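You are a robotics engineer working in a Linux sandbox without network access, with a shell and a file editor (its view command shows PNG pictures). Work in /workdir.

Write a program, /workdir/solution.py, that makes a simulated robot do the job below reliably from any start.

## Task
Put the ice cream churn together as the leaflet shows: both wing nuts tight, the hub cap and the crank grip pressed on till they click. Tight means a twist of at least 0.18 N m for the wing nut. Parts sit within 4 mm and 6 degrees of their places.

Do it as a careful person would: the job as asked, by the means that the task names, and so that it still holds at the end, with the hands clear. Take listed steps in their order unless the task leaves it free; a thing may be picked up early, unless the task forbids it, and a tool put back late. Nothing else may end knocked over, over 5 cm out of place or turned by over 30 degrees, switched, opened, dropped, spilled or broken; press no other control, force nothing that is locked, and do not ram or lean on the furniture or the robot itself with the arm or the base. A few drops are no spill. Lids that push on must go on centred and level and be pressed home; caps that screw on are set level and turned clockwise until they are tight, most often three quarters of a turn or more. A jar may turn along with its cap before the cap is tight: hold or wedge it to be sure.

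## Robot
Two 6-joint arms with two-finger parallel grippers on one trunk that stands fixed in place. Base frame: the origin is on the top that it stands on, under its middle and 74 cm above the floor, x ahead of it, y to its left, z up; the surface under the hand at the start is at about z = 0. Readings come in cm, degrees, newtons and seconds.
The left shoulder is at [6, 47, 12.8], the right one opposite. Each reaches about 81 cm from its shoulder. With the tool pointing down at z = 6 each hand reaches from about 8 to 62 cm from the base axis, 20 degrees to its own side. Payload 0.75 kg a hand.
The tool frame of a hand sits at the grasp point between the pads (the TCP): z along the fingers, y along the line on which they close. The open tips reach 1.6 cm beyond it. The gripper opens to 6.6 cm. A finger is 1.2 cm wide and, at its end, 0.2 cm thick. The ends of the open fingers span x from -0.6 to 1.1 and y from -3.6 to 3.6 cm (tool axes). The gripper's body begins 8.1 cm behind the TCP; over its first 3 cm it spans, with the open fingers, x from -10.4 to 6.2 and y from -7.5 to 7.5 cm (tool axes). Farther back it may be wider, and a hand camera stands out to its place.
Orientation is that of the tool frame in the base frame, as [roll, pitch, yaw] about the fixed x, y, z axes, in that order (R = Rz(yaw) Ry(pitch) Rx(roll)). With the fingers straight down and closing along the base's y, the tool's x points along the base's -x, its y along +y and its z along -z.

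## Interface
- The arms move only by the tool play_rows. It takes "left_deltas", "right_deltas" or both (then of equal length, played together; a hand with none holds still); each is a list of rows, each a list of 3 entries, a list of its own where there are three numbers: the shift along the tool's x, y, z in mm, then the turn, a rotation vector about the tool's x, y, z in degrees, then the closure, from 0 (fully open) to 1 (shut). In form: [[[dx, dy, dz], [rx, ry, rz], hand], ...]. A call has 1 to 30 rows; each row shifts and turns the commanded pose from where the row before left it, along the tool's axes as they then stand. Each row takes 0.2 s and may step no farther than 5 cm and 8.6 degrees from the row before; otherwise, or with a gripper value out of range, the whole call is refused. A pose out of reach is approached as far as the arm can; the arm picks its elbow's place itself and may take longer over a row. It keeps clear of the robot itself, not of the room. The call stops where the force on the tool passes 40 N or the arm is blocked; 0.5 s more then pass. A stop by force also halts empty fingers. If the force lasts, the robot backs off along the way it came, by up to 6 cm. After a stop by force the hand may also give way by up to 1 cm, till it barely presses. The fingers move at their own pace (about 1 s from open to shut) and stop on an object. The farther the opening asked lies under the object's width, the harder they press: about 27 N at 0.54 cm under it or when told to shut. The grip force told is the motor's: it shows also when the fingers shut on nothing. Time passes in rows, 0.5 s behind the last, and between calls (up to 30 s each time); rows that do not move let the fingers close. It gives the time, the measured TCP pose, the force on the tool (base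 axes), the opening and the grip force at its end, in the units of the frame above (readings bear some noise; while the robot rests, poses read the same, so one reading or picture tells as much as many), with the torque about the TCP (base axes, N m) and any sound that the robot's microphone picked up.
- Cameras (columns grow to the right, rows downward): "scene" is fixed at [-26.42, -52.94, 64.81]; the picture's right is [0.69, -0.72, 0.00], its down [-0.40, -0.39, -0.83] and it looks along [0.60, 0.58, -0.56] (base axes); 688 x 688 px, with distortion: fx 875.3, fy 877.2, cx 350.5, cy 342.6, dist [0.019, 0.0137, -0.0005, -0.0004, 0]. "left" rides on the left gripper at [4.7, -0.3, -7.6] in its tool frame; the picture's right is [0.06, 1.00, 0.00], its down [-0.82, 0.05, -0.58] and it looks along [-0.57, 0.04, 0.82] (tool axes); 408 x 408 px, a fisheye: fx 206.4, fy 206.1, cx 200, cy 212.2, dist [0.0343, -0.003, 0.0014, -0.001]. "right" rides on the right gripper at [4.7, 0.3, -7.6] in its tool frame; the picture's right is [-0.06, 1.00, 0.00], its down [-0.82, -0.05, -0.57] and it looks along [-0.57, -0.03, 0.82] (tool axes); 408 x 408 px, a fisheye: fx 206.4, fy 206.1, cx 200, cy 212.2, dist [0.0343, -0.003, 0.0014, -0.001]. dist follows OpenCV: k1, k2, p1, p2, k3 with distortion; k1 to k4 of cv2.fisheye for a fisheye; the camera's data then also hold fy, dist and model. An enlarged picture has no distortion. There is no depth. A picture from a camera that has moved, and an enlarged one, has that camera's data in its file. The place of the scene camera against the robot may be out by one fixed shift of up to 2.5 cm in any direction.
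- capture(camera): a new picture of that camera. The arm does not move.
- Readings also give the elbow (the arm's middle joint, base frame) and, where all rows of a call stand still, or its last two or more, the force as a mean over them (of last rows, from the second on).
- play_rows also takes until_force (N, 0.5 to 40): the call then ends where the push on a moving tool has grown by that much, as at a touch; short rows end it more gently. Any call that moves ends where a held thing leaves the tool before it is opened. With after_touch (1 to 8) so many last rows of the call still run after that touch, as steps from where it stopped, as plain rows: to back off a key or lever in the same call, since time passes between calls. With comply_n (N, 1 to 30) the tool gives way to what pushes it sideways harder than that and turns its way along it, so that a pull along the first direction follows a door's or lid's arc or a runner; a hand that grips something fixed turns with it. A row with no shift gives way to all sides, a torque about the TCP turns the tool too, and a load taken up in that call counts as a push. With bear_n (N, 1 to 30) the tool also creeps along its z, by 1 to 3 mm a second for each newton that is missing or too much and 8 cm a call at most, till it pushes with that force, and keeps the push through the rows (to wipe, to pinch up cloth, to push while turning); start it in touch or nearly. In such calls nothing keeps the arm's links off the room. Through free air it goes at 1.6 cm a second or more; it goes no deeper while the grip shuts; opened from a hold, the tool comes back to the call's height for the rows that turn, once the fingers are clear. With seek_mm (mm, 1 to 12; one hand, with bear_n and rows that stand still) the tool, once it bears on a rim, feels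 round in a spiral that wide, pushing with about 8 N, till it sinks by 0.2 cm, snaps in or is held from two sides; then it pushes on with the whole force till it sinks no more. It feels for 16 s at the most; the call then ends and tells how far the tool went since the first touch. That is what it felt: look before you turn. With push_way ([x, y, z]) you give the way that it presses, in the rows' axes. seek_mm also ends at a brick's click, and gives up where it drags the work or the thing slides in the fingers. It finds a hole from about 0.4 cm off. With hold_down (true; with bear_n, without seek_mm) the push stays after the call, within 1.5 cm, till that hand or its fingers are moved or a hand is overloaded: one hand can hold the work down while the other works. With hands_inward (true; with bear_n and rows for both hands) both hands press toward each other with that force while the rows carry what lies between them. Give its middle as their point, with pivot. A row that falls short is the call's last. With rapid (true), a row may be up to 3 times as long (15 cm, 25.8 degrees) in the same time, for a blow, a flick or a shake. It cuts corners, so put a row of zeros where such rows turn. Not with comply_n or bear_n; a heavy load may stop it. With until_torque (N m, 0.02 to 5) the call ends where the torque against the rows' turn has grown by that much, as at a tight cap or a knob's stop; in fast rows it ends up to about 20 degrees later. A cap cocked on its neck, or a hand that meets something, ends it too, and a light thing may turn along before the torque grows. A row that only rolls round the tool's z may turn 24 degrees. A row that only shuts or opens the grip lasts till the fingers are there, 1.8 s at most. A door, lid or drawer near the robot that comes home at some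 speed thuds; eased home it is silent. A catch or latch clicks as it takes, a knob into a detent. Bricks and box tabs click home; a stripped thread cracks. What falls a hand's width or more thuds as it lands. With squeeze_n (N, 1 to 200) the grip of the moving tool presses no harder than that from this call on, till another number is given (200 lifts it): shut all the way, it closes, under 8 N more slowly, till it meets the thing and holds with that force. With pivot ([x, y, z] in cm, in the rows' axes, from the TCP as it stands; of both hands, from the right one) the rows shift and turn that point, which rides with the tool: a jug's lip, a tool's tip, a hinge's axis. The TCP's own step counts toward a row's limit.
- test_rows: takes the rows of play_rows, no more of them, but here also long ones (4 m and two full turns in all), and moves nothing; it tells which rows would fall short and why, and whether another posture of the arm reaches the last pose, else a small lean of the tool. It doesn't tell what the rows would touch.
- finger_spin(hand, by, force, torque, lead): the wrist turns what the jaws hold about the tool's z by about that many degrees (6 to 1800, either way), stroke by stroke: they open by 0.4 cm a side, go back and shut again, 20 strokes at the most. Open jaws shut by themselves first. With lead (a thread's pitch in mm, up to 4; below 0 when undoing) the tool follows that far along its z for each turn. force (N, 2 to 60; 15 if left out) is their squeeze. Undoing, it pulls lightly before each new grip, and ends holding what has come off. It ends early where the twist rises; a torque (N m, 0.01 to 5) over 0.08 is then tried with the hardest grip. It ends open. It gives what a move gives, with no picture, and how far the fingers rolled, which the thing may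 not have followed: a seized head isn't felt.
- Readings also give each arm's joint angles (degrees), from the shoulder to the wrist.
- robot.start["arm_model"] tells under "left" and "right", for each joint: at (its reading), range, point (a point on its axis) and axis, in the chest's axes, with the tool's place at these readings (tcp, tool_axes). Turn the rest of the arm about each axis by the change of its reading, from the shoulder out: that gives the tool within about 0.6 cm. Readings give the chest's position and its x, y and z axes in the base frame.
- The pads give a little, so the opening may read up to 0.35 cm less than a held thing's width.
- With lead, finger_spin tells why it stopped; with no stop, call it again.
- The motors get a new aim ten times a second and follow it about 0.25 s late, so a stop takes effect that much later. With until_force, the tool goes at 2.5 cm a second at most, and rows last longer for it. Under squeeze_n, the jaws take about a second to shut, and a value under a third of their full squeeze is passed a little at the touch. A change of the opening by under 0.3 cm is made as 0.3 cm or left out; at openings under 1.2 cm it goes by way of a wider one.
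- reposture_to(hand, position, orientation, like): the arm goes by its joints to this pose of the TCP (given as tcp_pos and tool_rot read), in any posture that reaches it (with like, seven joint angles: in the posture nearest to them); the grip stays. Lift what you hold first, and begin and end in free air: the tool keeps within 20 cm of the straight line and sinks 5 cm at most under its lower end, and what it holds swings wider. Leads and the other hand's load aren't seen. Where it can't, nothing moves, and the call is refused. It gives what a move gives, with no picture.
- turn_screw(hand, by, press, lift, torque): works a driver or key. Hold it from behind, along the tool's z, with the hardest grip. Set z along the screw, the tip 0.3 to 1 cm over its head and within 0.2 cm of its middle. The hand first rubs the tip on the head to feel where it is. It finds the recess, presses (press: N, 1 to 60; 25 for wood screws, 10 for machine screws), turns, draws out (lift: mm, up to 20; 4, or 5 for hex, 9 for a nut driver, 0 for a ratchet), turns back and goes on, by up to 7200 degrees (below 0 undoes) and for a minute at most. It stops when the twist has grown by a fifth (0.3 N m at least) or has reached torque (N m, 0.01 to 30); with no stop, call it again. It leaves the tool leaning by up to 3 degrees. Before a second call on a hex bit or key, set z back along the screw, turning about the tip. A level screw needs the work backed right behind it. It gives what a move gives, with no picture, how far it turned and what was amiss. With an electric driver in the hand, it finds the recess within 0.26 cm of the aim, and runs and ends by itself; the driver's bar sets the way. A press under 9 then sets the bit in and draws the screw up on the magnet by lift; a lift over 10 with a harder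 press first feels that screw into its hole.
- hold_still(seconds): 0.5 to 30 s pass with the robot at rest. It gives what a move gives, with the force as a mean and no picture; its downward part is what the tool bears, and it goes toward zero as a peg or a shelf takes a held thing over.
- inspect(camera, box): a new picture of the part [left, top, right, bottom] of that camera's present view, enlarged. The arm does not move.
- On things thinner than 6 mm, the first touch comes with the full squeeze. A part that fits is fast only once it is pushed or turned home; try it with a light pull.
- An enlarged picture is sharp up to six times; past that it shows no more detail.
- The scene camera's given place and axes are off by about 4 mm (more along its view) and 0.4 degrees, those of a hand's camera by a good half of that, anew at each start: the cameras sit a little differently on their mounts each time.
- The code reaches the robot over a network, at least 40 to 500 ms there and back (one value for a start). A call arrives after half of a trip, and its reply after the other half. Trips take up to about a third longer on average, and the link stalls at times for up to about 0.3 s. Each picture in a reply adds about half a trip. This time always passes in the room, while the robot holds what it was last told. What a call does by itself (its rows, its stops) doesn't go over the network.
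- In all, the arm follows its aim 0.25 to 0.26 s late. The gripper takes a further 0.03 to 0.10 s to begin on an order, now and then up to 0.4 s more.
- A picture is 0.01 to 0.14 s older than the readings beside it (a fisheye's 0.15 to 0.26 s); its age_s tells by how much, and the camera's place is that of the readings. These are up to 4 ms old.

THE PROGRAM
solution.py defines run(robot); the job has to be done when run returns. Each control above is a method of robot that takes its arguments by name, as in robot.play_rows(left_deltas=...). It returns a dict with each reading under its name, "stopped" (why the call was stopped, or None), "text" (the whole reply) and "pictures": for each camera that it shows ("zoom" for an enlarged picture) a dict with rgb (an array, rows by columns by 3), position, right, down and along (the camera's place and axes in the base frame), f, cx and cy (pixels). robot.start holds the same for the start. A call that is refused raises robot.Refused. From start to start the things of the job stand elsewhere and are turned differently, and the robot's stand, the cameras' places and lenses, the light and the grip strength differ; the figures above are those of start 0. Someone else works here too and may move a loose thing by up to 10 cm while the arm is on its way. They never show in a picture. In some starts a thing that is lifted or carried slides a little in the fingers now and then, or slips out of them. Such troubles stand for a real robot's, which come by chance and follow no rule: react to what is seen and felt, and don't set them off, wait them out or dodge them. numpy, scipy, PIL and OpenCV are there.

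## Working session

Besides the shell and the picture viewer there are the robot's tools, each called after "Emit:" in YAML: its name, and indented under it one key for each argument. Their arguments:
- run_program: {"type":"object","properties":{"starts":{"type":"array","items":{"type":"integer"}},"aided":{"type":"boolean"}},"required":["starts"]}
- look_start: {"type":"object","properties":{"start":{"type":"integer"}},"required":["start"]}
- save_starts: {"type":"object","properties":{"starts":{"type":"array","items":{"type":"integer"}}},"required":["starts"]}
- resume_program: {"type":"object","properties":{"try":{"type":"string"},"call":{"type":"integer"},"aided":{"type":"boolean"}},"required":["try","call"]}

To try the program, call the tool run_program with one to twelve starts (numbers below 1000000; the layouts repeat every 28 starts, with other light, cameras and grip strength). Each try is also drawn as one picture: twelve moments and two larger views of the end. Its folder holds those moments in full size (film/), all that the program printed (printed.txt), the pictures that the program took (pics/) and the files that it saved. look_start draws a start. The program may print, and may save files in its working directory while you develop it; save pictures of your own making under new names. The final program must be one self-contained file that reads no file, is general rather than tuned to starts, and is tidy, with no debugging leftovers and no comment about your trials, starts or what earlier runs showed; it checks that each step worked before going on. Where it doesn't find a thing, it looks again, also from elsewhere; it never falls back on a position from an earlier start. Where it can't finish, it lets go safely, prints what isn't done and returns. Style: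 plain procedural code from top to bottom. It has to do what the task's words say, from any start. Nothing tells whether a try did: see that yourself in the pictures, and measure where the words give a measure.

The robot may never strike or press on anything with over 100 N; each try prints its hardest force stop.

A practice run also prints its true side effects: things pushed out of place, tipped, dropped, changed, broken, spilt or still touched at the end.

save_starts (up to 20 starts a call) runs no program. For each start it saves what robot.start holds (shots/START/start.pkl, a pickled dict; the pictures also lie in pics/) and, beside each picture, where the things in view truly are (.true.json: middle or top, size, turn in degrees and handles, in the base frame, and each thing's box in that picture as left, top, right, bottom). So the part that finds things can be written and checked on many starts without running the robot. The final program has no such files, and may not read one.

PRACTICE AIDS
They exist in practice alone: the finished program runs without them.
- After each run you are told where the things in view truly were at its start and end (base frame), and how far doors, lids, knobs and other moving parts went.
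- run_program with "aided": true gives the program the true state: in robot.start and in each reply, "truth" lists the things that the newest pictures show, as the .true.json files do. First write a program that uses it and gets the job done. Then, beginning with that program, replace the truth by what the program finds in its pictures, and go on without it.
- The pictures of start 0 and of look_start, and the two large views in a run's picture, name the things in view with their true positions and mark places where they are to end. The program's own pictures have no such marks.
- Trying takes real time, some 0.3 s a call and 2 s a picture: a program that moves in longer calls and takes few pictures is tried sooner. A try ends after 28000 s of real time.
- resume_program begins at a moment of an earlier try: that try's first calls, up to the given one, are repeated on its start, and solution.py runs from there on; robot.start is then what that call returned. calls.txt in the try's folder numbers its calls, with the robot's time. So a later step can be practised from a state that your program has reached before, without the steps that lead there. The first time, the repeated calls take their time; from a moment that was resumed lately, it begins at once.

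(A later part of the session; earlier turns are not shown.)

```bash
cd /workdir && sed -n 1300,1780p solution.py
```

```text
        elif name == 'tub':
            scores[name] = measure(picture, name, MATCH + 0.08, (frames[camera]['parent'], 0.6, 1.5, shift(0, 0, -8)))
    return scores


def catch_up(picture, name, moves, *slack):
    """Finds a part anew that has made about one of these moves. Gives how well it then matches, or 0."""
    saved = snapshot()
    try_moves(picture, name, moves)
    loosen(name, *slack)
    score = study(picture, [name]).get(name) or 0
    return score if score > MATCH + 0.05 else go_back(saved) or 0


def look(robot, hand, names, middle, radius, scene=True):
    """Measures things with a hand's camera and the scene camera. Gives how well each matched, for the hand if it saw it."""
    if held_by(hand):
        loosen(held_by(hand), (0.08, 0.015, 0.08), (0.5, 1.5, 1), grip_point(held_by(hand)))
    pictures = [shoot(robot, hand), shoot(robot, hand, middle, radius), shoot(robot, 'scene', middle, radius + 2) if scene else None]
    scores = [study(picture, names) for picture in pictures]
    return {name: max(score.get(name) or 0 for score in scores[:2]) or scores[2].get(name) or 0 for name in names}


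# ---------------------------------------------------------------- finding things

CELL, MIDDLE = 0.4, np.array([25.0, 0, 0])
TABLE = np.stack(np.broadcast_arrays(np.arange(0, 80, CELL)[:, None], np.arange(-72, 72, CELL), 0.5), -1)
BALL = unit(np.vstack([level(circle(1, n=8), z) for z in (-0.9, 0, 0.9)])) * 1.05
LARGE = ('tub', 'block', 'bridge', 'can', 'dasher')
# Bounds on the brightness, redness and yellowness of the small parts, against the table's.
COLOURS = {'lid': ((-0.2, -0.26, -0.38), (1, -0.03, -0.03)), 'bush': ((-2, -0.25, 0.2), (1, 0.4, 2)),
           'nut': ((-1, -0.4, -0.7), (2, -0.04, -0.12)), 'crank': ((-2, 0.05, -0.45), (0.3, 2, 0.5)),
           'cap': ((-3, -0.3, -0.6), (-0.4, 0.03, -0.05)), 'grip': ((-0.6, -0.04, -0.06), (0.3, 0.22, 0.35))}
# Places of the tool from which the hands' cameras between them see all of the table.
STATIONS = (('left', 25, 14), ('right', 26, -22), ('left', 42, 22), ('right', 42, -16), ('left', 30, 50), ('right', 40, -40),
            ('left', 46, 46), ('right', 18, -8), ('left', 18, 26), ('right', 50, -28), ('left', 40, 2), ('right', 32, 2))


def cells_behind(eye, points):
    """The rows and columns of the table's cells that lie behind points, as seen from the eye."""
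    shadow = eye + (points - eye) * eye[2] / np.maximum(eye[2] - points[..., 2:], 1)
    return ((shadow - TABLE[0, 0])[..., :2] / CELL).round().astype(np.int32)


def table_in_sight(picture):
    """Which cells of the table lie open to the camera?"""
    camera = picture['camera']
    covers = [apply(T, np.vstack([level(slab(hx + 0.7, hy + 0.7, r + 0.7, x), z) for z in (z0, z1 + 0.4)]))
              for T, (x, hx, hy, r, z0, z1) in obstacles()]
    for hand in HANDS:
        T = place_of(hand)
        covers += [apply(T, np.vstack(finger_rings(arms[hand]['opening'], side, fat=0.25))) for side in (1, -1)]
        if camera != hand + ' camera':
            balls = np.vstack([carried(T, HAND_BALLS), arm_balls(hand, arms[hand]['joints'])])
            covers += [ball[:3] + BALL * (ball[3] + 0.5) for ball in balls]
    hidden = np.zeros(TABLE.shape[:2], np.uint8)
    for points in covers:
        cv2.fillConvexPoly(hidden, cv2.convexHull(cells_behind(place_of(camera)[:3, 3], points)[:, ::-1].copy()), 1)
    return (hidden == 0) & in_view(picture, apply(inv(place_of(camera)), TABLE))


def on_cells(picture, layer):
    """A layer of the picture, laid out on the table's cells."""
    u = pixels(picture, apply(inv(place_of(picture['camera'])), TABLE)).astype(np.float32)
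    return cv2.remap(layer, u, None, cv2.INTER_LINEAR)


def paper_map(picture):
    """The camera's place and, for each cell, whether it looks like paper (1) or like the table (-1)."""
    cells, yellow = table_in_sight(picture), on_cells(picture, np.log(smooth(picture)) @ TONES[:, 2])
    wood = np.median(yellow[cells & (TABLE[..., 0] < 45) & (np.abs(TABLE[..., 1]) < 45)])
    return place_of(picture['camera'])[:3, 3], np.pad(np.clip((wood - yellow - 0.15) / 0.1, -1, 1) * cells, 1)


def place_leaflet(maps):
    """Finds the foot of the leaflet, which faces the robot, in the paper maps of several pictures."""
    across, up = [a.ravel() for a in np.meshgrid(np.arange(-24.5, 25), np.arange(-3.5, 4))]
    points = np.stack([across, np.where(up > 0, up * np.cos(rad(LEAFLET_SLOPE)), up), np.maximum(up, 0) * np.sin(rad(LEAFLET_SLOPE))], 1)
    inside = (np.abs(across) < 21) & (up > 0)
    places = np.stack(np.meshgrid(np.arange(38, 66, 0.7), np.arange(-35, 45, 1.0), 0), -1).reshape(-1, 3)
    best = -np.inf, None
    for yaw in np.arange(-102, -77, 2):
        votes = 0
        for eye, paper in maps:
            cells = np.clip(cells_behind(eye, places[:, None] + apply(rz(yaw), points)) + 1, 0, np.array(paper.shape) - 1)
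            seen = paper[cells[..., 0], cells[..., 1]]
            votes = votes + np.where(inside, seen, -2 * np.maximum(seen, 0)).sum(1)
        best = max(best, (votes.max(), shift(places[votes.argmax()]) @ rz(yaw)), key=lambda pair: pair[0])
    assume('leaflet', None, best[1], 0, 0)


def spots(picture, apart):
    """Places on the open table, within reach and off any sheet of paper, where edges of several directions meet; the plainest first."""
    sheets = cv2.GaussianBlur(paper_map(picture)[1][1:-1, 1:-1], (0, 0), 5 / CELL) > 0.6
    cells = table_in_sight(picture) & (cv2.distanceTransform(1 - sheets.astype(np.uint8), cv2.DIST_L2, 3) * CELL > 5)
    cells &= np.minimum(*[norm(TABLE - SHOULDER[hand]) for hand in HANDS]) < 70
    maps = np.array([cv2.GaussianBlur(on_cells(picture, layer) * cells, (0, 0), 0.9 / CELL) for layer in edge_maps(picture, 1)])
    strength = np.sqrt(maps * np.roll(maps, 6, 0)).mean(0) * cells
    found = []
    while strength.max() > 0.16:
        found.append(TABLE.reshape(-1, 3)[strength.argmax()])
        strength[norm(TABLE - found[-1]) < apart] = 0
    return found


def sight(picture, name):
    """The room as the camera saw it, and what may hide the named thing. The picture keeps them once they are asked for."""
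    if ('sight', name) not in picture:
        picture['sight', name] = inv(place_of(picture['camera'])), blockers_in(picture['camera'], name)
    return picture['sight', name]


def matches_at(picture, view, T, P, D, offsets, shrink):
    """How well the edge points of a thing at the pose T match the shrunk picture, for each of many shifts in the room."""
    maps = edge_maps(picture, shrink)
    bins = np.round(heading(edge_pixels(picture, view @ T, P, D)[1]) / 15).astype(int) % 12
    u = (pixels(picture, (apply(view @ T, P) + (offsets @ view[:3, :3].T)[:, None]).astype(np.float32)) + 0.5) / shrink
    inside = ((u > 0) & (u < maps.shape[1])).all(-1)
    u = u.astype(int) * inside[..., None]
    return np.where(inside, maps[bins, u[..., 1], u[..., 0]], 0.3).mean(1)


def guesses(picture, name, centre, reach):
    """Tries a thing's outline, however it may rest, at all places within reach of a point. Gives matches and poses.
    The crank and the large things are sought on their sides only once they have been lost."""
    shape, view = MESHES[kind(name)], inv(place_of(picture['camera']))
    scale = picture['f'] / norm(apply(view, centre))
    shrink = int(np.clip(scale * shape['radius'] / 13, 1, 8))
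    step = 1.7 * shrink / scale
    offsets = np.stack(np.meshgrid(*[np.arange(-reach, reach + step, step)] * 2, [0]), -1).reshape(-1, 3)
    found = []
    for rest in RESTS[kind(name)][:1 if name in (*LARGE, 'crank') and name not in last_places else None]:
        period = 360 if on_its_side(rest) else SYMMETRY[kind(name)]
        for yaw in np.arange(0, period, min(deg(2 * step / shape['radius']), 15)):
            T = shift(centre * (1, 1, 0)) @ rz(yaw) @ rest
            P, D = outline(picture, shape, view @ T, most=60)
            if len(P) >= 6:
                match = matches_at(picture, view, T, P, D, offsets, shrink)
                found.append((match.max(), shift(offsets[match.argmax()]) @ T))
    return found


def colour_fits(picture, name, T):
    """Has the picture the part's colour at this pose?"""
    if kind(name) not in COLOURS:
        return True
    shape, T = MESHES[kind(name)], inv(place_of(picture['camera'])) @ T
    corners = pixels(picture, apply(T, shape['points'])).clip(-2000, 2000).round().astype(np.int32)
    mask = np.zeros(picture['rgb'].shape[:2], np.uint8)
    for face in shape['faces']:
        cv2.fillConvexPoly(mask, corners[face], 1)
    apart, tones = cv2.distanceTransform(1 - mask, cv2.DIST_L2, 3), np.log(smooth(picture)) @ TONES
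    colour = np.median(tones[apart == 0], 0) - np.median(tones[(apart > 0) & (apart < 0.6 * np.sqrt(mask.sum()) + 2)], 0)
    return (colour > COLOURS[kind(name)][0]).all() and (colour < COLOURS[kind(name)][1]).all()


def refined(picture, name, T, distrust=0.08):
    """Fits a guess closely. Gives the share of its edges met, less something if it is hidden or upside down, and its pose."""
    shape, (view, blockers) = MESHES[kind(name)], sight(picture, name)
    A = spread(view @ shift(apply(T, shape['middle'])), (0.3, 0.3, 0.7), (2, 2, 5))
    if on_its_side(T):
        A = np.linalg.cholesky(A @ A.T + np.outer(*[spread(view @ T, 0, 12)[:, 5]] * 2))
    y, _, score = fine_fit(picture, shape, view @ T, A, blockers, np.zeros(6), 3)
    T = twist(A @ y) @ view @ T
    shown = len(outline(picture, shape, T, *blockers, most=400)[0]) / max(len(outline(picture, shape, T, most=400)[0]), 1)
    if not score or (distrust and not in_view(picture, apply(T, shape['middle']))):
        return 0, inv(view) @ T
    unlikely = lean(inv(view) @ T) > (150 if name in last_places else 110)
    return (score + FAINT.get(name, 0) / 2) * min(0.55 + 0.6 * shown, 1) - distrust * unlikely, inv(view) @ T


def best_guess(picture, name, centres, reach):
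    """The best of a few unlike guesses, closely fitted."""
    tried = []
    for match, T in sorted((guess for centre in centres for guess in guesses(picture, name, centre, reach)), key=lambda guess: -guess[0]):
        if match > 0.45 and len(tried) < 5 and all(norm((T - U)[:3, 3]) > 2 or norm(turn_of(inv(T) @ U)) > 25 for U in tried):
            tried.append(T)
    fits = sorted((refined(picture, name, T) for T in tried), key=lambda fit: -fit[0])
    return next((fit for fit in fits if fit[0] > MATCH and colour_fits(picture, name, fit[1])), (0, None))


def jolted(pictures, name, T, length, angle):
    """Turns a guess at random and then shifts it to where it matches the pictures best. Gives the match and the pose.
    One picture does not tell the distance, so the thing is then taken to touch the table."""
    shape, grounded = MESHES[kind(name)], len(pictures) == 1
    middle = shift(apply(T, shape['middle']))
    T = middle @ turn(chance.normal(0, angle * chance.random(), 3)) @ inv(middle) @ T
    T = on_table(name, T) if grounded else T
    offsets, match = chance.normal(0, length, (300, 3)) * chance.random((300, 1)) * (1, 1, not grounded), np.zeros(300)
    for picture in pictures:
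        view, blockers = sight(picture, name)
        P, D = outline(picture, shape, view @ T, *blockers, most=70)
        shrink = int(np.clip(picture['f'] / norm((view @ T)[:3, 3]) * length / 5, 1, 8))
        match += matches_at(picture, view, T, P, D, offsets, shrink) if len(P) > 12 else 0.3
    return match.max() / len(pictures), shift(offsets[match.argmax()]) @ T


def scattered(name, middle, reach, count):
    """Random poses of a part round a point, with any of its sides up."""
    turns = rz(chance.uniform(0, 360, count)) @ rx(chance.integers(4, size=count) * 90) @ rz(45 * (name == 'dasher') * chance.integers(2, size=count))
    return shift(middle + chance.uniform(-1, 1, (count, 3)) * reach) @ turns @ shift(-MESHES[kind(name)]['middle'])


def free_fit(pictures, name, poses):
    """Finds a part that may lie any way, by jolting many guesses less and less and keeping the best that are unlike."""
    for length, angle, tries, kept in ((2, 25, 3, 40), (1.2, 14, 8, 20), (0.7, 8, 15, 12), (0.4, 5, 15, 8), (0.25, 3, 15, 6)):
        fits = [max((jolted(pictures, name, T, length, angle) for _ in range(tries)), key=lambda fit: fit[0]) for T in poses]
        poses = []
        for _, T in sorted(fits, key=lambda fit: -fit[0]):
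            if len(poses) < kept and all(norm((T - U)[:3, 3]) > 0.6 or lean(inv(T) @ U) > 10 for U in poses):
                poses.append(T)
    return max(((np.mean([refined(picture, name, T)[0] for picture in pictures]), T) for T in poses), key=lambda fit: fit[0])


def recognise(picture, names, centre):
    """Which of the named things lies near this point in an enlarged picture? It is then measured and believed."""
    if picture is None:
        return None
    names = {kind(name): name for name in reversed(names)}.values()
    score, T, name = max((best_guess(picture, name, [centre], 2.5) + (name,) for name in names), key=lambda fit: fit[0])
    if score < MATCH + 0.09 - FAINT.get(name, 0) / 3:
        return None
    if picture['camera'] == 'scene' and sum(sort == kind(name) and norm(place - T[:3, 3]) < 3 for sort, place in mistakes) > 1:
        return None
    saved = snapshot()
    assume_resting(name, settled(name, T), 3, 10)
    if (measure(picture, name) or 0) < MATCH:
        return go_back(saved)
    return name


def missing(names=('tub', 'block') + PARTS):
    return [name for name in names if name not in frames]


def find_large(robot, camera, picture, name):
    score, T = best_guess(picture, name, spots(picture, 10), 8)
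    if score:
        middle = apply(T, MESHES[name]['middle'])
        recognise(shoot(robot, camera, middle, 1.25 * MESHES[name]['radius']), [name], middle)


def find_askew(robot, camera, name, spot):
    """Looks round a spot for a fallen part that may lie any way, or lean on something."""
    radius = MESHES[kind(name)]['radius']
    for reach in (radius, 0):
        picture = shoot(robot, camera, spot, 3 + radius + 0.7 * reach)
        if picture is None:
            return
        score, T = free_fit([picture], name, scattered(name, spot, 0.7 * reach, 300))
        if score < (MATCH if reach else 0.68) or not colour_fits(picture, name, T):
            return
        spot = apply(T, MESHES[kind(name)]['middle'])
    assume(name, None, T, 0.4, 4, shift(MESHES[kind(name)]['middle']))


def search(robot, camera, near, askew):
    """Looks for the missing things in a camera's view: the large by their outlines, the small spot by spot.
    Those named as askew are sought in any attitude at the first few spots."""
    picture = shoot(robot, camera)
    study(picture, landmarks())
    for name in missing(LARGE):
        find_large(robot, camera, picture, name)
    for spot in sorted(spots(picture, 3.5), key=lambda spot: norm((spot - near)[:2]))[:18]:
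        small = [name for name in missing() if name not in LARGE]
        if small and table_in_sight(picture)[tuple(cells_behind(spot, spot))]:
            recognise(shoot(robot, camera, spot, 5.5), small, spot)
    for name in askew:
        for spot in sorted(spots(picture, 3 + MESHES[kind(name)]['radius'])[:8], key=lambda spot: norm((spot - near)[:2]))[:3]:
            if name not in frames:
                find_askew(robot, camera, name, spot)


def go_to_station(robot, hand, place, bearing):
    """Takes a hand to a place above the table, to look down from there. It stays where it is if there is no way."""
    park(robot, other_hand(hand))
    set_opening(robot, hand, FULL_OPENING)
    goal = joints_for(hand, shift(*place[:2], 27) @ pointing(bearing, 0))[0]
    if route(hand, goal, 1.5):
        travel(robot, hand, goal)


def find(robot, names, near, askew=()):
    """Looks for things with the scene camera and then, station by station, with the hands. Gives whether it found them."""
    park_both(robot)
    search(robot, 'scene', near, askew)
    for hand, x, y in sorted(STATIONS, key=lambda station: norm(station[1:] - near[:2])):
        if missing(names):
            go_to_station(robot, hand, (x, y), heading((x, y, 0) - SHOULDER[hand]) / 2)
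            search(robot, hand, near, askew)
    return not missing(names)


def gauge_arm(robot, hand):
    """Learns an arm's errors from two looks at the tub, before it comes close to anything."""
    way = (place_of('tub')[:3, 3] - SHOULDER[hand]) * (1, 1, 0)
    for swing in (0, 60):
        go_to_station(robot, hand, SHOULDER[hand] + unit(way) * min(norm(way) - 2 - swing / 15, 38), heading(way) - swing * np.sign(way[1]))
        study(shoot(robot, hand), ['tub'])
        study(shoot(robot, hand), landmarks())


def survey(robot):
    """Places the cameras, the tub and the leaflet, and then the parts."""
    first = {hand: dict(robot.start['pictures'][hand], camera=hand + ' camera') for hand in HANDS}
    find_large(robot, 'scene', dict(robot.start['pictures']['scene'], camera='scene'), 'tub')
    for hand in HANDS:
        study(first[hand], [hand + ' fingers', 'tub'])
    maps = [paper_map(first[hand]) for hand in HANDS if 'tub' in frames and doubt('tub', hand + ' camera') < 0.5]
    maps.append(paper_map(dict(robot.start['pictures']['scene'], camera='scene')))
    park_both(robot)
    place_leaflet(maps + [paper_map(shoot(robot, 'scene'))] * 2)
    if 'tub' in frames or find(robot, ['tub'], MIDDLE):
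        for hand in HANDS:
            gauge_arm(robot, hand)
        find(robot, PARTS + ('block',), MIDDLE)


# ---------------------------------------------------------------- taking and setting down

def middle_of(name):
    return apply(place_of(name), MESHES[kind(name)]['middle'])


def landmarks(name=None):
    """Things besides the named one that help to place the cameras."""
    return [other for other in ('tub', 'block', 'bridge', 'crank')
            if other in frames and other != name and frames[other]['parent'] not in HANDS]


def watch_load(robot, hand, name):
    """Measures how a part sits in the fingers, between which it may have slid or swung. Gives whether it was seen."""
    if look(robot, hand, [name], apply(place_of(hand), (PAD_X, 0, 1)), 3.5)[name] >= MATCH:
        return True
    pads, down = grip_point(name), unit(place_of(hand)[2, :3] * (-1, 0, -1))
    slides = [pads @ ry(angle) @ shift(way * down) @ inv(pads) for angle in range(-40, 41, 10) for way in np.arange(0, 4, 0.5)]
    radius = 2 + MESHES[kind(name)]['radius']
    return any(catch_up(shoot(robot, camera, middle_of(name), radius), name, slides, 0.4, (4, 4, 10), pads) for camera in (hand, 'scene'))


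def check_hold(robot, hand, name):
    """Makes sure that a part is still held about as it was."""
    pads = grip_point(name)
    if not watch_load(robot, hand, name) or norm((grip_point(name) - pads)[:3, 3]) > 1:
        raise Setback('the %s has slid in the fingers' % name)


def check_ends(robot, hand, name):
    """The two ends of some round parts look much alike. Makes sure that the part does not lie end for end."""
    middle, T, scores = MESHES[name]['middle'], place_of(name), [(0, 0)]
    flip = shift(middle) @ rx(180) @ shift(-middle)
    for camera in (hand, 'scene'):
        for end in (0, 2):
            picture = shoot(robot, camera, apply(T, middle * end), 3.5)
            if picture is not None:
                scores.append([refined(picture, name, U, 0)[0] for U in (T, T @ flip)])
    as_believed, flipped = np.transpose(scores)
    if flipped.sum() > as_believed.sum() + 0.06 and flipped.max() > MATCH:
        relabel(name, flip)
        raise Setback('the %s lies the other way round' % name)


def lose(robot, hand, name):
    """A part is not where it was thought to be; if it has fallen, it may lean. It is looked for close by, or else forgotten."""
    middle = middle_of(name)
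    slack = ((1, 1, 0.4), 8) if name in last_places else ((1, 1, 0.05), (0.3, 0.3, 8))
    if not catch_up(shoot(robot, hand), name, [np.eye(4)], *slack, inv(place_of(name)) @ shift(middle)):
        forget(name)
        if kind(name) not in LARGE and middle[2] < 5:
            recognise(shoot(robot, hand, middle, 5), [name], middle * (1, 1, 0) + (0, 0, 0.5))
    raise Setback('the %s is not as it was' % name)


def take(robot, name, hand, same, grasp, width, anyhow):
    """Grips a part, lifts it and measures how it sits in the fingers."""
    def tool(back):
        T = levelled(name) @ grasp
        lowest = height_of(carried(T, finger_points(width)))
        to_table = lowest < 0.08 or (kind(name) == 'nut' and lean(place_of(name)) > 45 and lowest < 1)
        return T @ shift(0, 0, to_table * (lowest - 0.08) / -T[2, 2] - back)

    relabel(name, same)
    park(robot, other_hand(hand))
    set_opening(robot, hand, opening_for(width, 2.2))
    travel(robot, hand, joints_for(hand, tool(BACK_OFF))[0])
    for back in (BACK_OFF, 2.5):
        settle(robot, hand, tool(back), 0.4)
        score = look(robot, hand, [name, *landmarks(name)], apply(tool(0), (PAD_X, 0, 1)), 3.5, back > 3)[name]
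        if back > 3 and name in ('can', 'bush', 'cap') and (name in last_places or lean(place_of(name)) > 45):
            check_ends(robot, hand, name)
        if score < 0.5:
            lose(robot, hand, name)
        set_opening(robot, hand, opening_for(width, 1.3))
    settle(robot, hand, tool(0.6), 0.12)
    if wing_down(name):
        sink(robot, hand, lambda height: shift(0, 0, height) @ tool(0), 0.4)
        go_straight(robot, hand, place_of(hand))
    else:
        settle(robot, hand, tool(0), 0.12, tries=2)
    if norm(miss(hand, tool(0))) > 0.6:
        loosen(name, (0.5, 0.5, 0.5), 5)
        raise Setback('the hand does not get to the %s' % name)
    set_opening(robot, hand, 0)
    if not (0.5 if anyhow else width - 0.6) < arms[hand]['opening'] < width + 0.3:
        forget(name)
        raise Setback('the fingers missed the %s' % name)
    anchor = apply(inv(place_of(hand)) @ tool(0), (PAD_X, 0, 1))
    attach(name, hand)
    assume(name, hand, shift(0, -anchor[1], 0) @ frames[name]['pose'], (0.2, 0.04, 0.2), (2, 4, 3), inv(frames[name]['pose']) @ shift(anchor))
    if anyhow:
        loosen(name, 0.3, (3, 3, 20), grip_point(name))
    elif kind(name) == 'nut':
        loosen(name, 0, (0, 0, 10))
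    _, _, seat, entry, _, _ = SEATS[kind(name)]
    lowest = height_of(carried(place_of(name), skin(name)))
    if lowest > 1.5 and 10 < lean(place_of(name)) < 50:
        go_straight(robot, hand, shift(0, 0, 0.5) @ leaning(place_of(name), 0) @ inv(frames[name]['pose']))
    retreat(robot, hand, (0, 0, LIFT if lowest < 1.5 else max(seat + entry + 2 - lowest, 1)))
    check_hold(robot, hand, name)


def setting_costs(hand, name, poses, rise):
    """The cost of setting a part down in each of these poses, as it is now held."""
    tools = poses @ inv(frames[name]['pose'])
    costs = pose_costs(hand, tools, rise, opening_for(arms[hand]['opening'], 1.1), obstacles([name]), 0.7)
    return costs + np.abs(joints_for(hand, tools)[0] - arms[hand]['joints'])[:, 5] / 400


def choose_pose(hand, name, poses, rise):
    costs = setting_costs(hand, name, poses, rise)
    if not np.isfinite(costs.min()):
        raise Setback('the %s cannot be set down as it is held' % name)
    return costs.argmin()


def let_go(robot, hand, name, parent):
    go_straight(robot, hand, place_of(hand))
    attach(name, parent)
    loosen(name, 0.15, 2)
    set_opening(robot, hand, opening_for(arms[hand]['opening'], 1.3))
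    retreat(robot, hand, -BACK_OFF * place_of(hand)[:3, 2])


def sink(robot, hand, tool, height):
    """Lowers the hand along tool(height) in short steps until something stops it. Gives the height reached."""
    pushes = []
    while height > -0.5:
        height = max(height - 0.6, -0.05) if height > 0.1 else height - 0.25
        pushes.append(go_straight(robot, hand, tool(height), 0.3)[hand + '_mean force'][2])
        lag = miss(hand, tool(height))[2]
        if lag > (0.3 if height > 0 else 0.15) or (height < 0 and pushes[-1] > pushes[0] + 9):
            break
    return height + lag


def set_down(robot, hand, name, poses):
    """Sets a held part on the table in one of these poses."""
    def tool(height):
        return shift(0, 0, height) @ goal @ inv(frames[name]['pose'])

    goal = poses[choose_pose(hand, name, poses, LIFT)]
    travel(robot, hand, joints_for(hand, tool(LIFT))[0])
    if watch_load(robot, hand, name):
        settle(robot, hand, tool(1.5), 0.3)
        look(robot, hand, [name, *landmarks(name)], middle_of(name), 3.5)
        settle(robot, hand, tool(0.6), 0.2)
        sink(robot, hand, tool, 0.6)
    else:
        sink(robot, hand, tool, LIFT)
    let_go(robot, hand, name, None)
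    assume_resting(name, settled(name, place_of(name)), 0.4, 10)
    look(robot, hand, [name, *landmarks(name)], middle_of(name), 3.5)


# ---------------------------------------------------------------- putting parts on the tub

# For each kind: what it is first centred on and what at last, the height of its seat in the tub's frame,
# the height above that at which it enters, how true it must be there, and how high it may stay when let go.
SEATS = {'can': ('tub', 'tub', 1.8, 8.0, 0.3, 0.3), 'dasher': ('can', 'can', 2.18, 11.2, 0.12, 0.3),
         'lid': ('dasher', 'can', 12.74, 7.4, 0.12, 0.3), 'bridge': ('tub', 'tub', 15.62, 4.5, 0.2, 0.3),
         'bush': ('dasher', 'bridge', 15.8, 4.35, 0.12, 0.6), 'nut': ('tub', 'tub', 17.35, 0.2, 0.06, 0.33),
```

```bash
cd /workdir && sed -n 1780,2290p solution.py
```

```text
         'bush': ('dasher', 'bridge', 15.8, 4.35, 0.12, 0.6), 'nut': ('tub', 'tub', 17.35, 0.2, 0.06, 0.33),
         'crank': ('dasher', 'dasher', 17.8, 2.35, 0.08, 0.45), 'cap': ('dasher', 'dasher', 19.3, 0.85, 0.08, 0.45),
         'grip': ('crank', 'crank', 18.5, 2.05, 0.08, 0.7)}
# Where a part does not go in, the loose one beneath it may have been knocked askew and is looked for anew.
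BENEATH = {'dasher': 'can', 'lid': 'dasher', 'bridge': 'lid', 'bush': 'bridge', 'cap': 'crank'}


def fitted():
    return [name for name in PARTS if name in frames and frames[name]['parent'] == 'tub']


def seats_for(name, centre):
    """The poses in the tub's frame that a part may take, centred on another part."""
    sort, height = kind(name), SEATS[kind(name)][2]
    if sort == 'nut':
        taken = [frames[other]['pose'][0, 3] for other in fitted() if kind(other) == 'nut' and other != name]
        return np.vstack([shift(x, 0, height) @ equal_frames('bush') for x in (STUD_X, -STUD_X) if all(x * t < 0 for t in taken)])
    T = inv(place_of('tub')) @ place_of(centre)
    if sort == 'grip':
        return T @ shift(CRANK_THROW, 0, 0.7) @ equal_frames(name)
    x, y, _ = apply(T, (0, 0, {'can': 11.5, 'dasher': 17.5}.get(centre, 0)))
    return shift(x, y, height) @ (rz(np.array([0, 180])) if sort == 'crank' else equal_frames(name))


def off_seat(name):
    """A part's pose as seen from the nearest of its seats."""
    offs = inv(seats_for(name, SEATS[kind(name)][1])) @ inv(place_of('tub')) @ place_of(name)
    return min(offs, key=lambda T: norm(T[:3, 3]) + norm(turn_of(T)) / 100)


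def watch_tub(robot):
    """Measures the tub with the scene camera, allowing for a push. If it has been moved far, finds it anew."""
    loosen('tub', (0.25, 0.25, 0), (0, 0, 2))
    picture = shoot(robot, 'scene', middle_of('tub'), 13)
    plain = study(picture, ['tub']).get('tub')
    if plain is None:
        return
    pushed = measure(picture, 'tub', max(plain, MATCH) + 0.04, ('tub', (1.3, 1.3, 0), (0, 0, 9))) or 0
    if plain < MATCH and pushed < MATCH + 0.04:
        picture = shoot(robot, 'scene', middle_of('tub'), 24)
        score, T = best_guess(picture, 'tub', [middle_of('tub')], 11)
        if score > MATCH + 0.05:
            T = max(T @ equal_frames('tub'), key=lambda U: U[:3, 0] @ place_of('tub')[:3, 0])
            assume_resting('tub', settled('tub', T), 1.5, 5)
            measure(picture, 'tub')


def crank_axis(name):
    """The upright axis that the crank swings round, in a part's frame."""
    return inv(place_of(name)) @ shift(place_of('crank')[:3, 3])


def follow_crank(picture, name):
    """Finds the crank, or the grip on it, anew if it has swung round. Gives how well it then matches."""
    axis = crank_axis(name)
    return catch_up(picture, name, axis @ rz(np.arange(0, 360, 7.5)) @ inv(axis), (0.05, 0.05, 0.1), (1, 1, 5), axis)


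def look_at_churn(robot, hand, name, height=0.0):
    """Measures a part together with the tub and the parts that show on it. Gives how well the part matched."""
    watch_tub(robot)
    for other in fitted():
        loose = other in ('dasher', 'crank', 'bridge')
        loosen(other, (0.03, 0.03, 0.02), (0.1, 0.1, 2) if loose else 0.1)
    shown = [other for other in fitted() if other not in ('can', 'lid') or 'bridge' not in fitted()]
    pointer = 'grip' if 'grip' in fitted() else 'crank'
    if pointer == 'grip':
        loosen('grip', 0, (0, 0, 2), crank_axis('grip'))
    scores = look(robot, hand, sorted({name, *landmarks(), *shown}), apply(place_of(name), (0, 0, height)), 3.5)
    for camera in (hand, 'scene'):
        if pointer in fitted() and scores[pointer] < MATCH:
            scores[pointer] = follow_crank(shoot(robot, camera, place_of('crank')[:3, 3] + (0, 0, 1.5), 8), pointer)
    if pointer == 'grip':
        # On its pin, the grip shows better than the crank itself where that points.
        hub = frames['crank']['pose'][:3, 3]
        throw = (frames['grip']['pose'][:3, 3] - hub) * (1, 1, 0)
        if abs(norm(throw) - CRANK_THROW) < 0.6:
            assume('crank', 'tub', shift(hub) @ rz(heading(throw)) @ ry(2.5), 0.02, 0.3)
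    return scores[name]


def shows(robot, hand, name):
    """Is a part on the churn to be seen about where it is believed to be?"""
    height = MESHES[kind(name)]['points'][:, 2].max() - 0.8
    if look_at_churn(robot, hand, name, height) >= MATCH:
        return True
    loosen(name, (0.25, 0.25, 0.7), 6)
    find_turn(shoot(robot, hand, middle_of(name), 3.5), name)
    return look_at_churn(robot, hand, name, height) >= MATCH


def seated(name):
    off = off_seat(name)
    return norm(off[:2, 3]) < 0.6 and off[2, 3] < SEATS[kind(name)][5] + 0.2 and lean(off) < 12


def confirm(robot, hand, name):
    """Makes sure that a part is on its seat. One that has clicked is never taken for lost or loose."""
    if not shows(robot, hand, name):
        if name not in latched:
            forget(name)
        raise Setback('the %s is not to be seen on its seat' % name)
    if not seated(name) and name not in latched:
        attach(name, None)
        raise Setback('the %s is not on its seat' % name)


def line_up(robot, hand, tool, height, within, points):
    """Comes down to just above a height in small steps, anew until the points on the tool arrive true."""
    for last in (False, False, True):
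        for above in (0.9, 0.6, 0.35):
            step_to(robot, hand, tool(height + above), 0.5)
        if last or norm(miss(hand, tool(height + 0.35), points)[:2]) < within:
            return
        step_to(robot, hand, tool(height + 1.3), 0.5)


def feel_round(robot, hand, tool, height, radius, swing):
    """Rubs a part that has caught on an edge round in a spiral, out and back, with a light push."""
    t = np.linspace(0, 1, 28)
    r = radius * np.minimum((t / 0.75) ** 0.7, (1 - t) / 0.25)
    way = [tool(height - 0.05, shift(x, y, 0) @ rz(a)) for x, y, a in zip(r * np.cos(22 * t), r * np.sin(22 * t), swing * np.sin(9.4 * t))]
    follow(robot, hand, [joints_for(hand, T)[0] for T in way], (0, 0, -4))
    return height + miss(hand, tool(height))[2]


def push_down(robot, hand, forces):
    """Pushes straight down, harder and harder, until it clicks."""
    T, aim, push = place_of(hand), np.zeros(3), 0
    downward = joints_for(hand, shift(0, 0, -0.3) @ T)[0] - arms[hand]['joints']
    for force in forces:
        if 'click' in heard or push > 31:
            return
        aim = np.r_[np.clip(aim - 0.4 * miss(hand, T), -0.5, 0.5)[:2], min(miss(hand, T)[2], 0) - 0.05]
        command = command_for(hand, joints_for(hand, shift(aim) @ T)[0], downward, (0, 0, -force))
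        push = send(robot, hand, [command] * 3)[hand + '_mean force'][2]


def put_on(robot, hand, name):
    """Carries a held part to the tub, lowers it to its seat and lets go."""
    def tool(height, nudge=np.eye(4)):
        entry, seat = seats_for(name, guide)[k], seats_for(name, base)[k]
        T = between(seat, entry, [np.clip((height - 1.1) / 0.6, 0, 1)])[0] @ shift(0, 0, height) @ nudge
        return place_of('tub') @ T @ inv(frames[name]['pose'])

    guide, base, _, height, within, highest = SEATS[kind(name)]
    watch_tub(robot)
    k = choose_pose(hand, name, place_of('tub') @ seats_for(name, base), height + 2)
    if name == 'bridge':
        # From right above, the bridge hides the tub from the hand's camera.
        beside = tool(height + 2) @ shift(0, np.array([8, -8]), 0)
        travel(robot, hand, joints_for(hand, beside[reach_room(hand, beside).argmax()])[0])
        look_at_churn(robot, hand, name)
    # The dasher can slide far down and still be held, so it arrives with more room under it.
    above = max(rise for rise in (2, 3, 4, 5) if rise == 2 or (name == 'dasher' and reach_room(hand, tool(height + rise)) > 1))
    travel(robot, hand, joints_for(hand, tool(height + above))[0])
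    if above > 2:
        check_hold(robot, hand, name)
    for _ in range(5):
        for _ in range(2):
            settle(robot, hand, tool(height + 1.2), 0.2, tries=3)
            if look_at_churn(robot, hand, name) < MATCH:
                check_hold(robot, hand, name)
            if norm(miss(hand, tool(height + 1.2))) < 0.3:
                break
        holes = [(STUD_X, 0, 0), (-STUD_X, 0, 0)] if name == 'bridge' else [(0, 0, 0)]
        line_up(robot, hand, tool, height, within, apply(frames[name]['pose'], holes))
        height, within = sink(robot, hand, tool, height + 0.35), 0.08
        if kind(name) == 'nut':
            look_at_churn(robot, hand, name)
            if norm(off_seat(name)[:2, 3]) < 0.17 and off_seat(name)[2, 3] < highest:
                break
            height = SEATS['nut'][3]
            step_to(robot, hand, shift(0, 0, 1.2) @ place_of(hand), 0.5)
            continue
        while height > highest:
            caught, height = height, feel_round(robot, hand, tool, height, 0.22, {'crank': 8, 'bridge': 1}.get(name, 0))
            if height > caught - 0.2:
                break
            height = sink(robot, hand, tool, height)
        if height < highest:
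            break
    else:
        if name in BENEATH:
            forget(BENEATH[name])
        raise Setback('the %s does not go in' % name)
    if name == 'bush':
        push_down(robot, hand, range(4, 23, 3))
    if name == 'crank':
        # A swing to either side, as wide as the square's play, lines the dasher up as well.
        follow(robot, hand, [joints_for(hand, tool(height + 0.05, rz(angle)))[0] for angle in (3, 5, 5, 5, 0, -5, -5, -5, -2, 0)])
    let_go(robot, hand, name, 'tub')
    if name == 'crank':
        loosen(name, 0, (0, 4, 0))
    confirm(robot, hand, name)


# ---------------------------------------------------------------- working with the fingertips

TIP_X = 0.4


def tip_at(point, stance, roll, back=0.0, x=TIP_X):
    """The tool's pose with its fingertips at a point; a stance is the bearing and the tilt of the tool."""
    return shift(point) @ pointing(*stance) @ rz(roll) @ shift(-x, 0, -1.6 - back)


def choose_stance(name, point, sweeps, opening):
    """The hand, the stance and the first roll of the sweep that leave the most room."""
    options = [(hand, (heading(point - SHOULDER[hand]) + off, tilt), rolls) for hand in HANDS
               for tilt in (0, 6, 12, 18, 24) for off in range(-90, 91, 45) for rolls in sweeps]
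    boxes, costs = obstacles([name]), []
    for hand, stance, rolls in options:
        ways = np.stack([tip_at(point, stance, rolls, back) for back in (0, 3)], 1)
        costs.append(awkwardness(hand, ways, opening, boxes).max() + (stance[1] / 12) ** 2 + norm(point - SHOULDER[hand]) / 40)
    if not np.isfinite(min(costs)):
        raise Setback('no hand gets at the %s' % name)
    hand, stance, rolls = options[np.argmin(costs)]
    return hand, stance, rolls[0]


def press_home(robot, name):
    """Presses a part from above with the shut fingers until it clicks."""
    def tool(height):
        return tip_at(apply(place_of(name), (0, 0, top)) + (0, 0, height), stance, roll)

    top = MESHES[name]['points'][:, 2].max()
    hand, stance, roll = choose_stance(name, apply(place_of(name), (0, 0, top)), np.array([[-90], [90]]), 0)
    park(robot, other_hand(hand))
    set_opening(robot, hand, 4.8)
    travel(robot, hand, joints_for(hand, tool(3))[0])
    settle(robot, hand, tool(1.8), 0.2, tries=3)
    confirm(robot, hand, name)
    set_opening(robot, hand, 0.2)
    settle(robot, hand, tool(0.6), 0.1)
    sink(robot, hand, tool, 0.6)
    push_down(robot, hand, range(4, 43, 2))
    if 'click' in heard:
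        latched.add(name)
    step_to(robot, hand, shift(0, 0, 1.0) @ place_of(hand), 0.3)
    retreat(robot, hand, (0, 0, 1.7))
    set_opening(robot, hand, 4.8)
    heard.clear()
    for other in {name, 'grip'} & set(fitted()):
        loosen(other, (0.2, 0.2, 0.4), 3)
    confirm(robot, hand, name)
    if name == 'cap' and 'grip' in latched and lean(frames['grip']['pose']) < 4.8:
        # A cap that was levered off may have sprung back by itself: it then bears the whole push and holds the crank level.
        latched.add(name)
    if name not in latched:
        raise Setback('the %s has not clicked' % name)


def trim_crank(robot):
    """Leads the crank by its grip until it lies along the bridge."""
    def tool(back):
        return tip_at(apply(place_of('grip'), (0, 0, 2.2)), stance, roll, back)

    for _ in range(8):
        if abs(heading(off_seat('crank')[:3, 0])) < 2.5:
            return
        hand, stance, roll = choose_stance('grip', middle_of('grip'), np.arange(-90, 91, 15)[:, None], 4.2)
        park(robot, other_hand(hand))
        set_opening(robot, hand, 4.2)
        travel(robot, hand, joints_for(hand, tool(5))[0])
        settle(robot, hand, tool(3), 0.2, tries=3)
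        confirm(robot, hand, 'grip')
        settle(robot, hand, tool(0), 0.1)
        set_opening(robot, hand, 2.3)
        swing, axis = rz(np.clip(-heading(off_seat('crank')[:3, 0]), -22, 22)), crank_axis('grip')
        relabel('grip', axis @ swing @ inv(axis))
        loosen('grip', (0.2, 0.2, 0.05), 1)
        settle(robot, hand, tool(0), 0.05, tries=3)
        set_opening(robot, hand, 4.2)
        retreat(robot, hand, -3 * place_of(hand)[:3, 2])
        confirm(robot, hand, 'grip')
    if abs(heading(off_seat('crank')[:3, 0])) > 5:
        raise Setback('the crank does not stay along the bridge')


# The half-open fingers straddle a nut's hub and drive its wings like a fork.
FORK_OPENING, CLEAR_OPENING, FORK_PLAY, STROKE = 2.15, 5.3, 43, 230
NUT_SEAT, PITCH, TIGHT = 16.8, 0.1, 0.32


def screw_down(robot, name):
    """Turns a nut that sits on its stud until it is tight: in swift strokes of the last joint while it runs free,
    then in short steps with both fingers bearing evenly on the wings."""
    def fork(roll, back=0.0, x=TIP_X):
        return tip_at(apply(place_of(name), (0, 0, 0.6 + stance[1] / 50)), stance, roll, back, x)

    def roll_of(frame):
        return heading((inv(fork(0)) @ place_of(frame))[:3, 0])

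    def across():
        return first - 15 + (roll_of(name) - first + 15) % 180

    sweeps = np.array([[-145], [-115], [-85]]) + np.linspace(0, STROKE + 10, 9)
    hand, stance, first = choose_stance(name, apply(place_of(name), (0, 0, 0.9)), sweeps, CLEAR_OPENING)
    park(robot, other_hand(hand))
    set_opening(robot, hand, CLEAR_OPENING)
    travel(robot, hand, joints_for(hand, fork(across(), 3))[0])
    settle(robot, hand, fork(across(), 1.3), 0.2, tries=3)
    confirm(robot, hand, name)
    free = True
    for stroke in range(28):
        free = free and frames[name]['pose'][2, 3] > NUT_SEAT + 0.15
        begin, torque, x = across(), 0.0, 0 if free else TIP_X
        roll_by(robot, hand, begin - roll_of(hand), 22)
        settle(robot, hand, fork(begin, 0, x), 0.15, [(x, 0, 1.6)], tries=3)
        set_opening(robot, hand, FORK_OPENING)
        stopped = not free or roll_by(robot, hand, first + STROKE - begin, 20 if stroke else 9, until_torque=0.15)['stopped']
        while stopped and torque < TIGHT and roll_of(hand) < first + STROKE + (15 if torque > 0.1 else -5):
            step = max(np.clip((TIGHT - torque) / 0.016, 3, 18), begin + FORK_PLAY - 10 - roll_of(hand))
            reply = go_straight(robot, hand, fork(roll_of(hand) + step), 2.5)
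            torque = -np.dot(reply[hand + '_torque'], place_of(hand)[:3, 2])
        turned = max(roll_of(hand) - begin - FORK_PLAY, 0)
        relabel(name, shift(0, 0, -turned * PITCH / 360) @ rz(-turned))
        loosen(name, (0.01, 0.01, 0.02), (0.2, 0.2, 8))
        set_opening(robot, hand, CLEAR_OPENING)
        watch_tub(robot)
        picture = shoot(robot, hand, middle_of(name), 3.5)
        study(picture, ['bridge'])
        find_turn(picture, name)
        if (study(picture, [name]).get(name) or 0) < MATCH:
            confirm(robot, hand, name)
        if torque >= TIGHT and frames[name]['pose'][2, 3] < NUT_SEAT + 0.25:
            return retreat(robot, hand, -4 * place_of(hand)[:3, 2])
    raise Setback('the %s does not get tight' % name)


# ---------------------------------------------------------------- the job

ATTEMPTS, MOST_BUMPS = 15, 4


def over_tub(T):
    return 'tub' in frames and norm((T - place_of('tub'))[:2, 3]) < 13


def draw_back(robot, hand):
    """Takes a hand that is down among things straight up, along its fingers first if it is empty."""
    load = held_by(hand)
    if not load and place_of(hand)[2, 3] < (26 if over_tub(place_of(hand)) else 16):
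        set_opening(robot, hand, min(max(arms[hand]['opening'] + 1.0, 3.0), FULL_OPENING))
        retreat(robot, hand, -2.5 * place_of(hand)[:3, 2])
    lowest = height_of(carried(place_of(load), skin(load))) if load else place_of(hand)[2, 3] - 2
    rise = (22 if over_tub(place_of(hand)) else 6) - lowest
    if rise > 1:
        retreat(robot, hand, (0, 0, rise))


def empty_hands(robot):
    """After a setback: lifts the hands clear and sets down what they still hold, at worst just as it hangs."""
    for hand in HANDS:
        name = held_by(hand)
        if name:
            send(robot, hand, [arms[hand]['command']])
            if arms[hand]['opening'] < 0.2:
                forget(name)
        draw_back(robot, hand)
        if held_by(hand):
            loosen(name, (0.3, 0.05, 0.3), (2, 8, 4), grip_point(name))
            watch_load(robot, hand, name)
            rests = RESTS[kind(name)] + aslant(name)
            poses = np.vstack([T @ equal_frames(name) for T in table_poses(name, rests)])
            if not np.isfinite(setting_costs(hand, name, poses, LIFT).min()):
                poses = np.array(table_poses(name, [on_table(name, pose(place_of(name)))]))
            set_down(robot, hand, name, poses)


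def churn_pictures(robot, name, point):
    """Pictures of a point on the churn from the scene camera and from two places of the hands, well back from it."""
    def picture_by(camera):
        picture = shoot(robot, camera, point, 5 + MESHES[kind(name)]['radius'])
        return [picture] if picture and sight(picture, name) else []

    options = []
    for hand in HANDS:
        bearings, tilts = [a.ravel() for a in np.meshgrid(heading(point - SHOULDER[hand]) + np.arange(-90, 91, 15), (30, 40, 50))]
        tools = shift(point) @ pointing(bearings, tilts) @ shift(2, 0, -8 - MESHES[kind(name)]['radius'])
        costs = awkwardness(hand, np.stack([tools, tools], 1), FULL_OPENING, obstacles() + lost_things()) + chance.random(len(tools))
        options += [(cost, hand, bearing, T) for cost, bearing, T in zip(costs, bearings, tools) if np.isfinite(cost)]
    pictures = picture_by('scene')
    while options and len(pictures) < 3:
        _, hand, bearing, T = min(options, key=lambda option: option[0])
        options = [option for option in options if abs(wrap(option[2] - bearing)) > 50]
        park(robot, other_hand(hand))
        set_opening(robot, hand, FULL_OPENING)
        travel(robot, hand, joints_for(hand, T)[0])
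        look(robot, hand, landmarks(), middle_of('tub'), 10, scene=False)
        pictures += picture_by(hand)
    return pictures


def find_on_churn(robot, name):
    """Looks whether a part that was lost over the tub has come to rest on the churn, on its seat or askew."""
    watch_tub(robot)
    if 'crank' in fitted():
        follow_crank(shoot(robot, 'scene', place_of('crank')[:3, 3] + (0, 0, 1.5), 8), 'crank')
    _, base, _, entry, _, _ = SEATS[kind(name)]
    was = last_places[name]
    seat = min(place_of('tub') @ seats_for(name, base), key=lambda T: norm((T - was)[:3, 3]) + norm(turn_of(inv(T) @ was)) / 100)
    pictures = churn_pictures(robot, name, apply(seat, MESHES[kind(name)]['middle']) + (0, 0, entry / 2))
    above_seat = shift(0, 0, chance.uniform(0, entry + 1, 100)) @ seat @ rz(chance.uniform(0, SYMMETRY[kind(name)], 100))
    anyhow = scattered(name, seat[:3, 3] * (1, 1, 0) + (0, 0, 14), (5, 5, 4), 200)
    score, T = free_fit(pictures, name, [*above_seat, *anyhow, *[seat] * 10])
    assume(name, 'tub', inv(place_of('tub')) @ T, 0.25, 3)
    if score > 0.45 and norm(off_seat(name)[:3, 3]) < 1 and lean(T) < 12:
        point = T[:3, 3] * (1, 1, 0) + (0, 0, 24)
        hand, stance, roll = choose_stance(name, point, np.array([[-90], [0], [90]]), FULL_OPENING)
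        park(robot, other_hand(hand))
        set_opening(robot, hand, FULL_OPENING)
        travel(robot, hand, joints_for(hand, tip_at(point, stance, roll))[0])
        confirm(robot, hand, name)
    elif score > 0.65:
        attach(name, None)
    else:
        del frames[name]


def find_again(robot, name):
    """Looks for a lost part, beginning where it was last seen, and for any other that it has knocked aside."""
    was = last_places.get(name, shift(MIDDLE))
    park_both(robot)
    if over_tub(was) and height_of(carried(was, skin(name))) > 1.5:
        find_on_churn(robot, name)
        park_both(robot)
    for other in PARTS:
        if other in frames and frames[other]['parent'] is None and other != name:
            picture = shoot(robot, 'scene', middle_of(other), MESHES[kind(other)]['radius'] + 3)
            if (study(picture, [other]).get(other) or 1) < 0.42:
                forget(other)
    if missing(PARTS):
        find(robot, missing(PARTS), was[:3, 3])
    if name not in frames and not find(robot, [name], was[:3, 3], askew=[name]):
        raise Setback('the %s is nowhere to be seen' % name)


def bring(robot, name, jitter):
    """Brings a part to its seat, by way of the table if need be."""
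    _, base, _, height, _, _ = SEATS[kind(name)]
    for _ in range(6):
        plan = plan_move(name, place_of('tub') @ seats_for(name, base), height + 2, jitter)
        hand, same, grasp, width, stops = plan or plan_pinch(name, jitter)
        take(robot, name, hand, same, grasp, width, anyhow=not plan)
        if stops is None:
            return put_on(robot, hand, name)
        set_down(robot, hand, name, stops)
    raise Setback('the %s does not get any nearer to its place' % name)


def do_step(robot, name):
    """Fits one part and makes it fast. After a setback it clears up, looks again and tries anew, unless it keeps bumping into things."""
    heard.clear()
    earlier = len(bumps)
    for attempt in range(ATTEMPTS):
        if len(bumps) - earlier >= MOST_BUMPS:
            break
        try:
            if attempt:
                empty_hands(robot)
            if name in BENEATH and BENEATH[name] not in fitted() and not do_step(robot, BENEATH[name]):
                return False
            if name not in frames:
                find_again(robot, name)
            if name not in fitted():
                bring(robot, name, attempt / 2)
            if kind(name) == 'nut':
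                screw_down(robot, name)
            if name in ('cap', 'grip') and name not in latched:
                press_home(robot, name)
            if name == 'grip':
                if 'cap' not in frames:
                    find_again(robot, 'cap')
                if 'cap' not in fitted():
                    bring(robot, 'cap', attempt / 2)
                if 'cap' not in latched:
                    press_home(robot, 'cap')
                trim_crank(robot)
            return True
        except (Setback, robot.Refused) as trouble:
            print('Setback with the %s: %s.' % (name, trouble))
    return False


def stand_clear(robot):
    for _ in range(3):
        try:
            empty_hands(robot)
            return park_both(robot)
        except (Setback, robot.Refused) as trouble:
            print('Setback in standing clear: %s.' % trouble)


def run(robot):
    begin_belief(robot.start)
    begin_motion(robot)
    try:
        survey(robot)
    except (Setback, robot.Refused) as trouble:
        print('Setback in looking round: %s.' % trouble)
    left = list(PARTS)
    while left and 'tub' in frames and do_step(robot, left[0]):
        left.pop(0)
    stand_clear(robot)
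    print('Not done: %s.' % ', '.join(left) if left else 'The churn is together.')
```

```bash
cd /workdir && cat > dev/unused.py <<'E'
import ast,collections
src=open('solution.py').read(); t=ast.parse(src)
loads=collections.Counter(n.id for n in ast.walk(t) if isinstance(n,ast.Name) and isinstance(n.ctx,ast.Load))
for n in t.body:
    if isinstance(n,(ast.FunctionDef,ast.ClassDef)) and not loads[n.name]: print('unused def',n.name)
    if isinstance(n,ast.Assign):
        for m in ast.walk(n):
            if isinstance(m,ast.Name) and isinstance(m.ctx,ast.Store) and not loads[m.id]: print('unused global',m.id)
    if isinstance(n,ast.FunctionDef):
        l={m.id for m in ast.walk(n) if isinstance(m,ast.Name) and isinstance(m.ctx,ast.Load)}
        s={m.id for m in ast.walk(n) if isinstance(m,ast.Name) and isinstance(m.ctx,ast.Store)}|{a.arg for a in n.args.args}
        u=s-l-{'_'}
        if u: print(n.name,u)
print(max(len(l) for l in src.split('\n')))
E
python dev/unused.py; grep -n "open(\|truth\|pickle\|imwrite" solution.py; cp solution.py final_053.py
```

```text
begin_motion {'robot'}
unused def run
150
```

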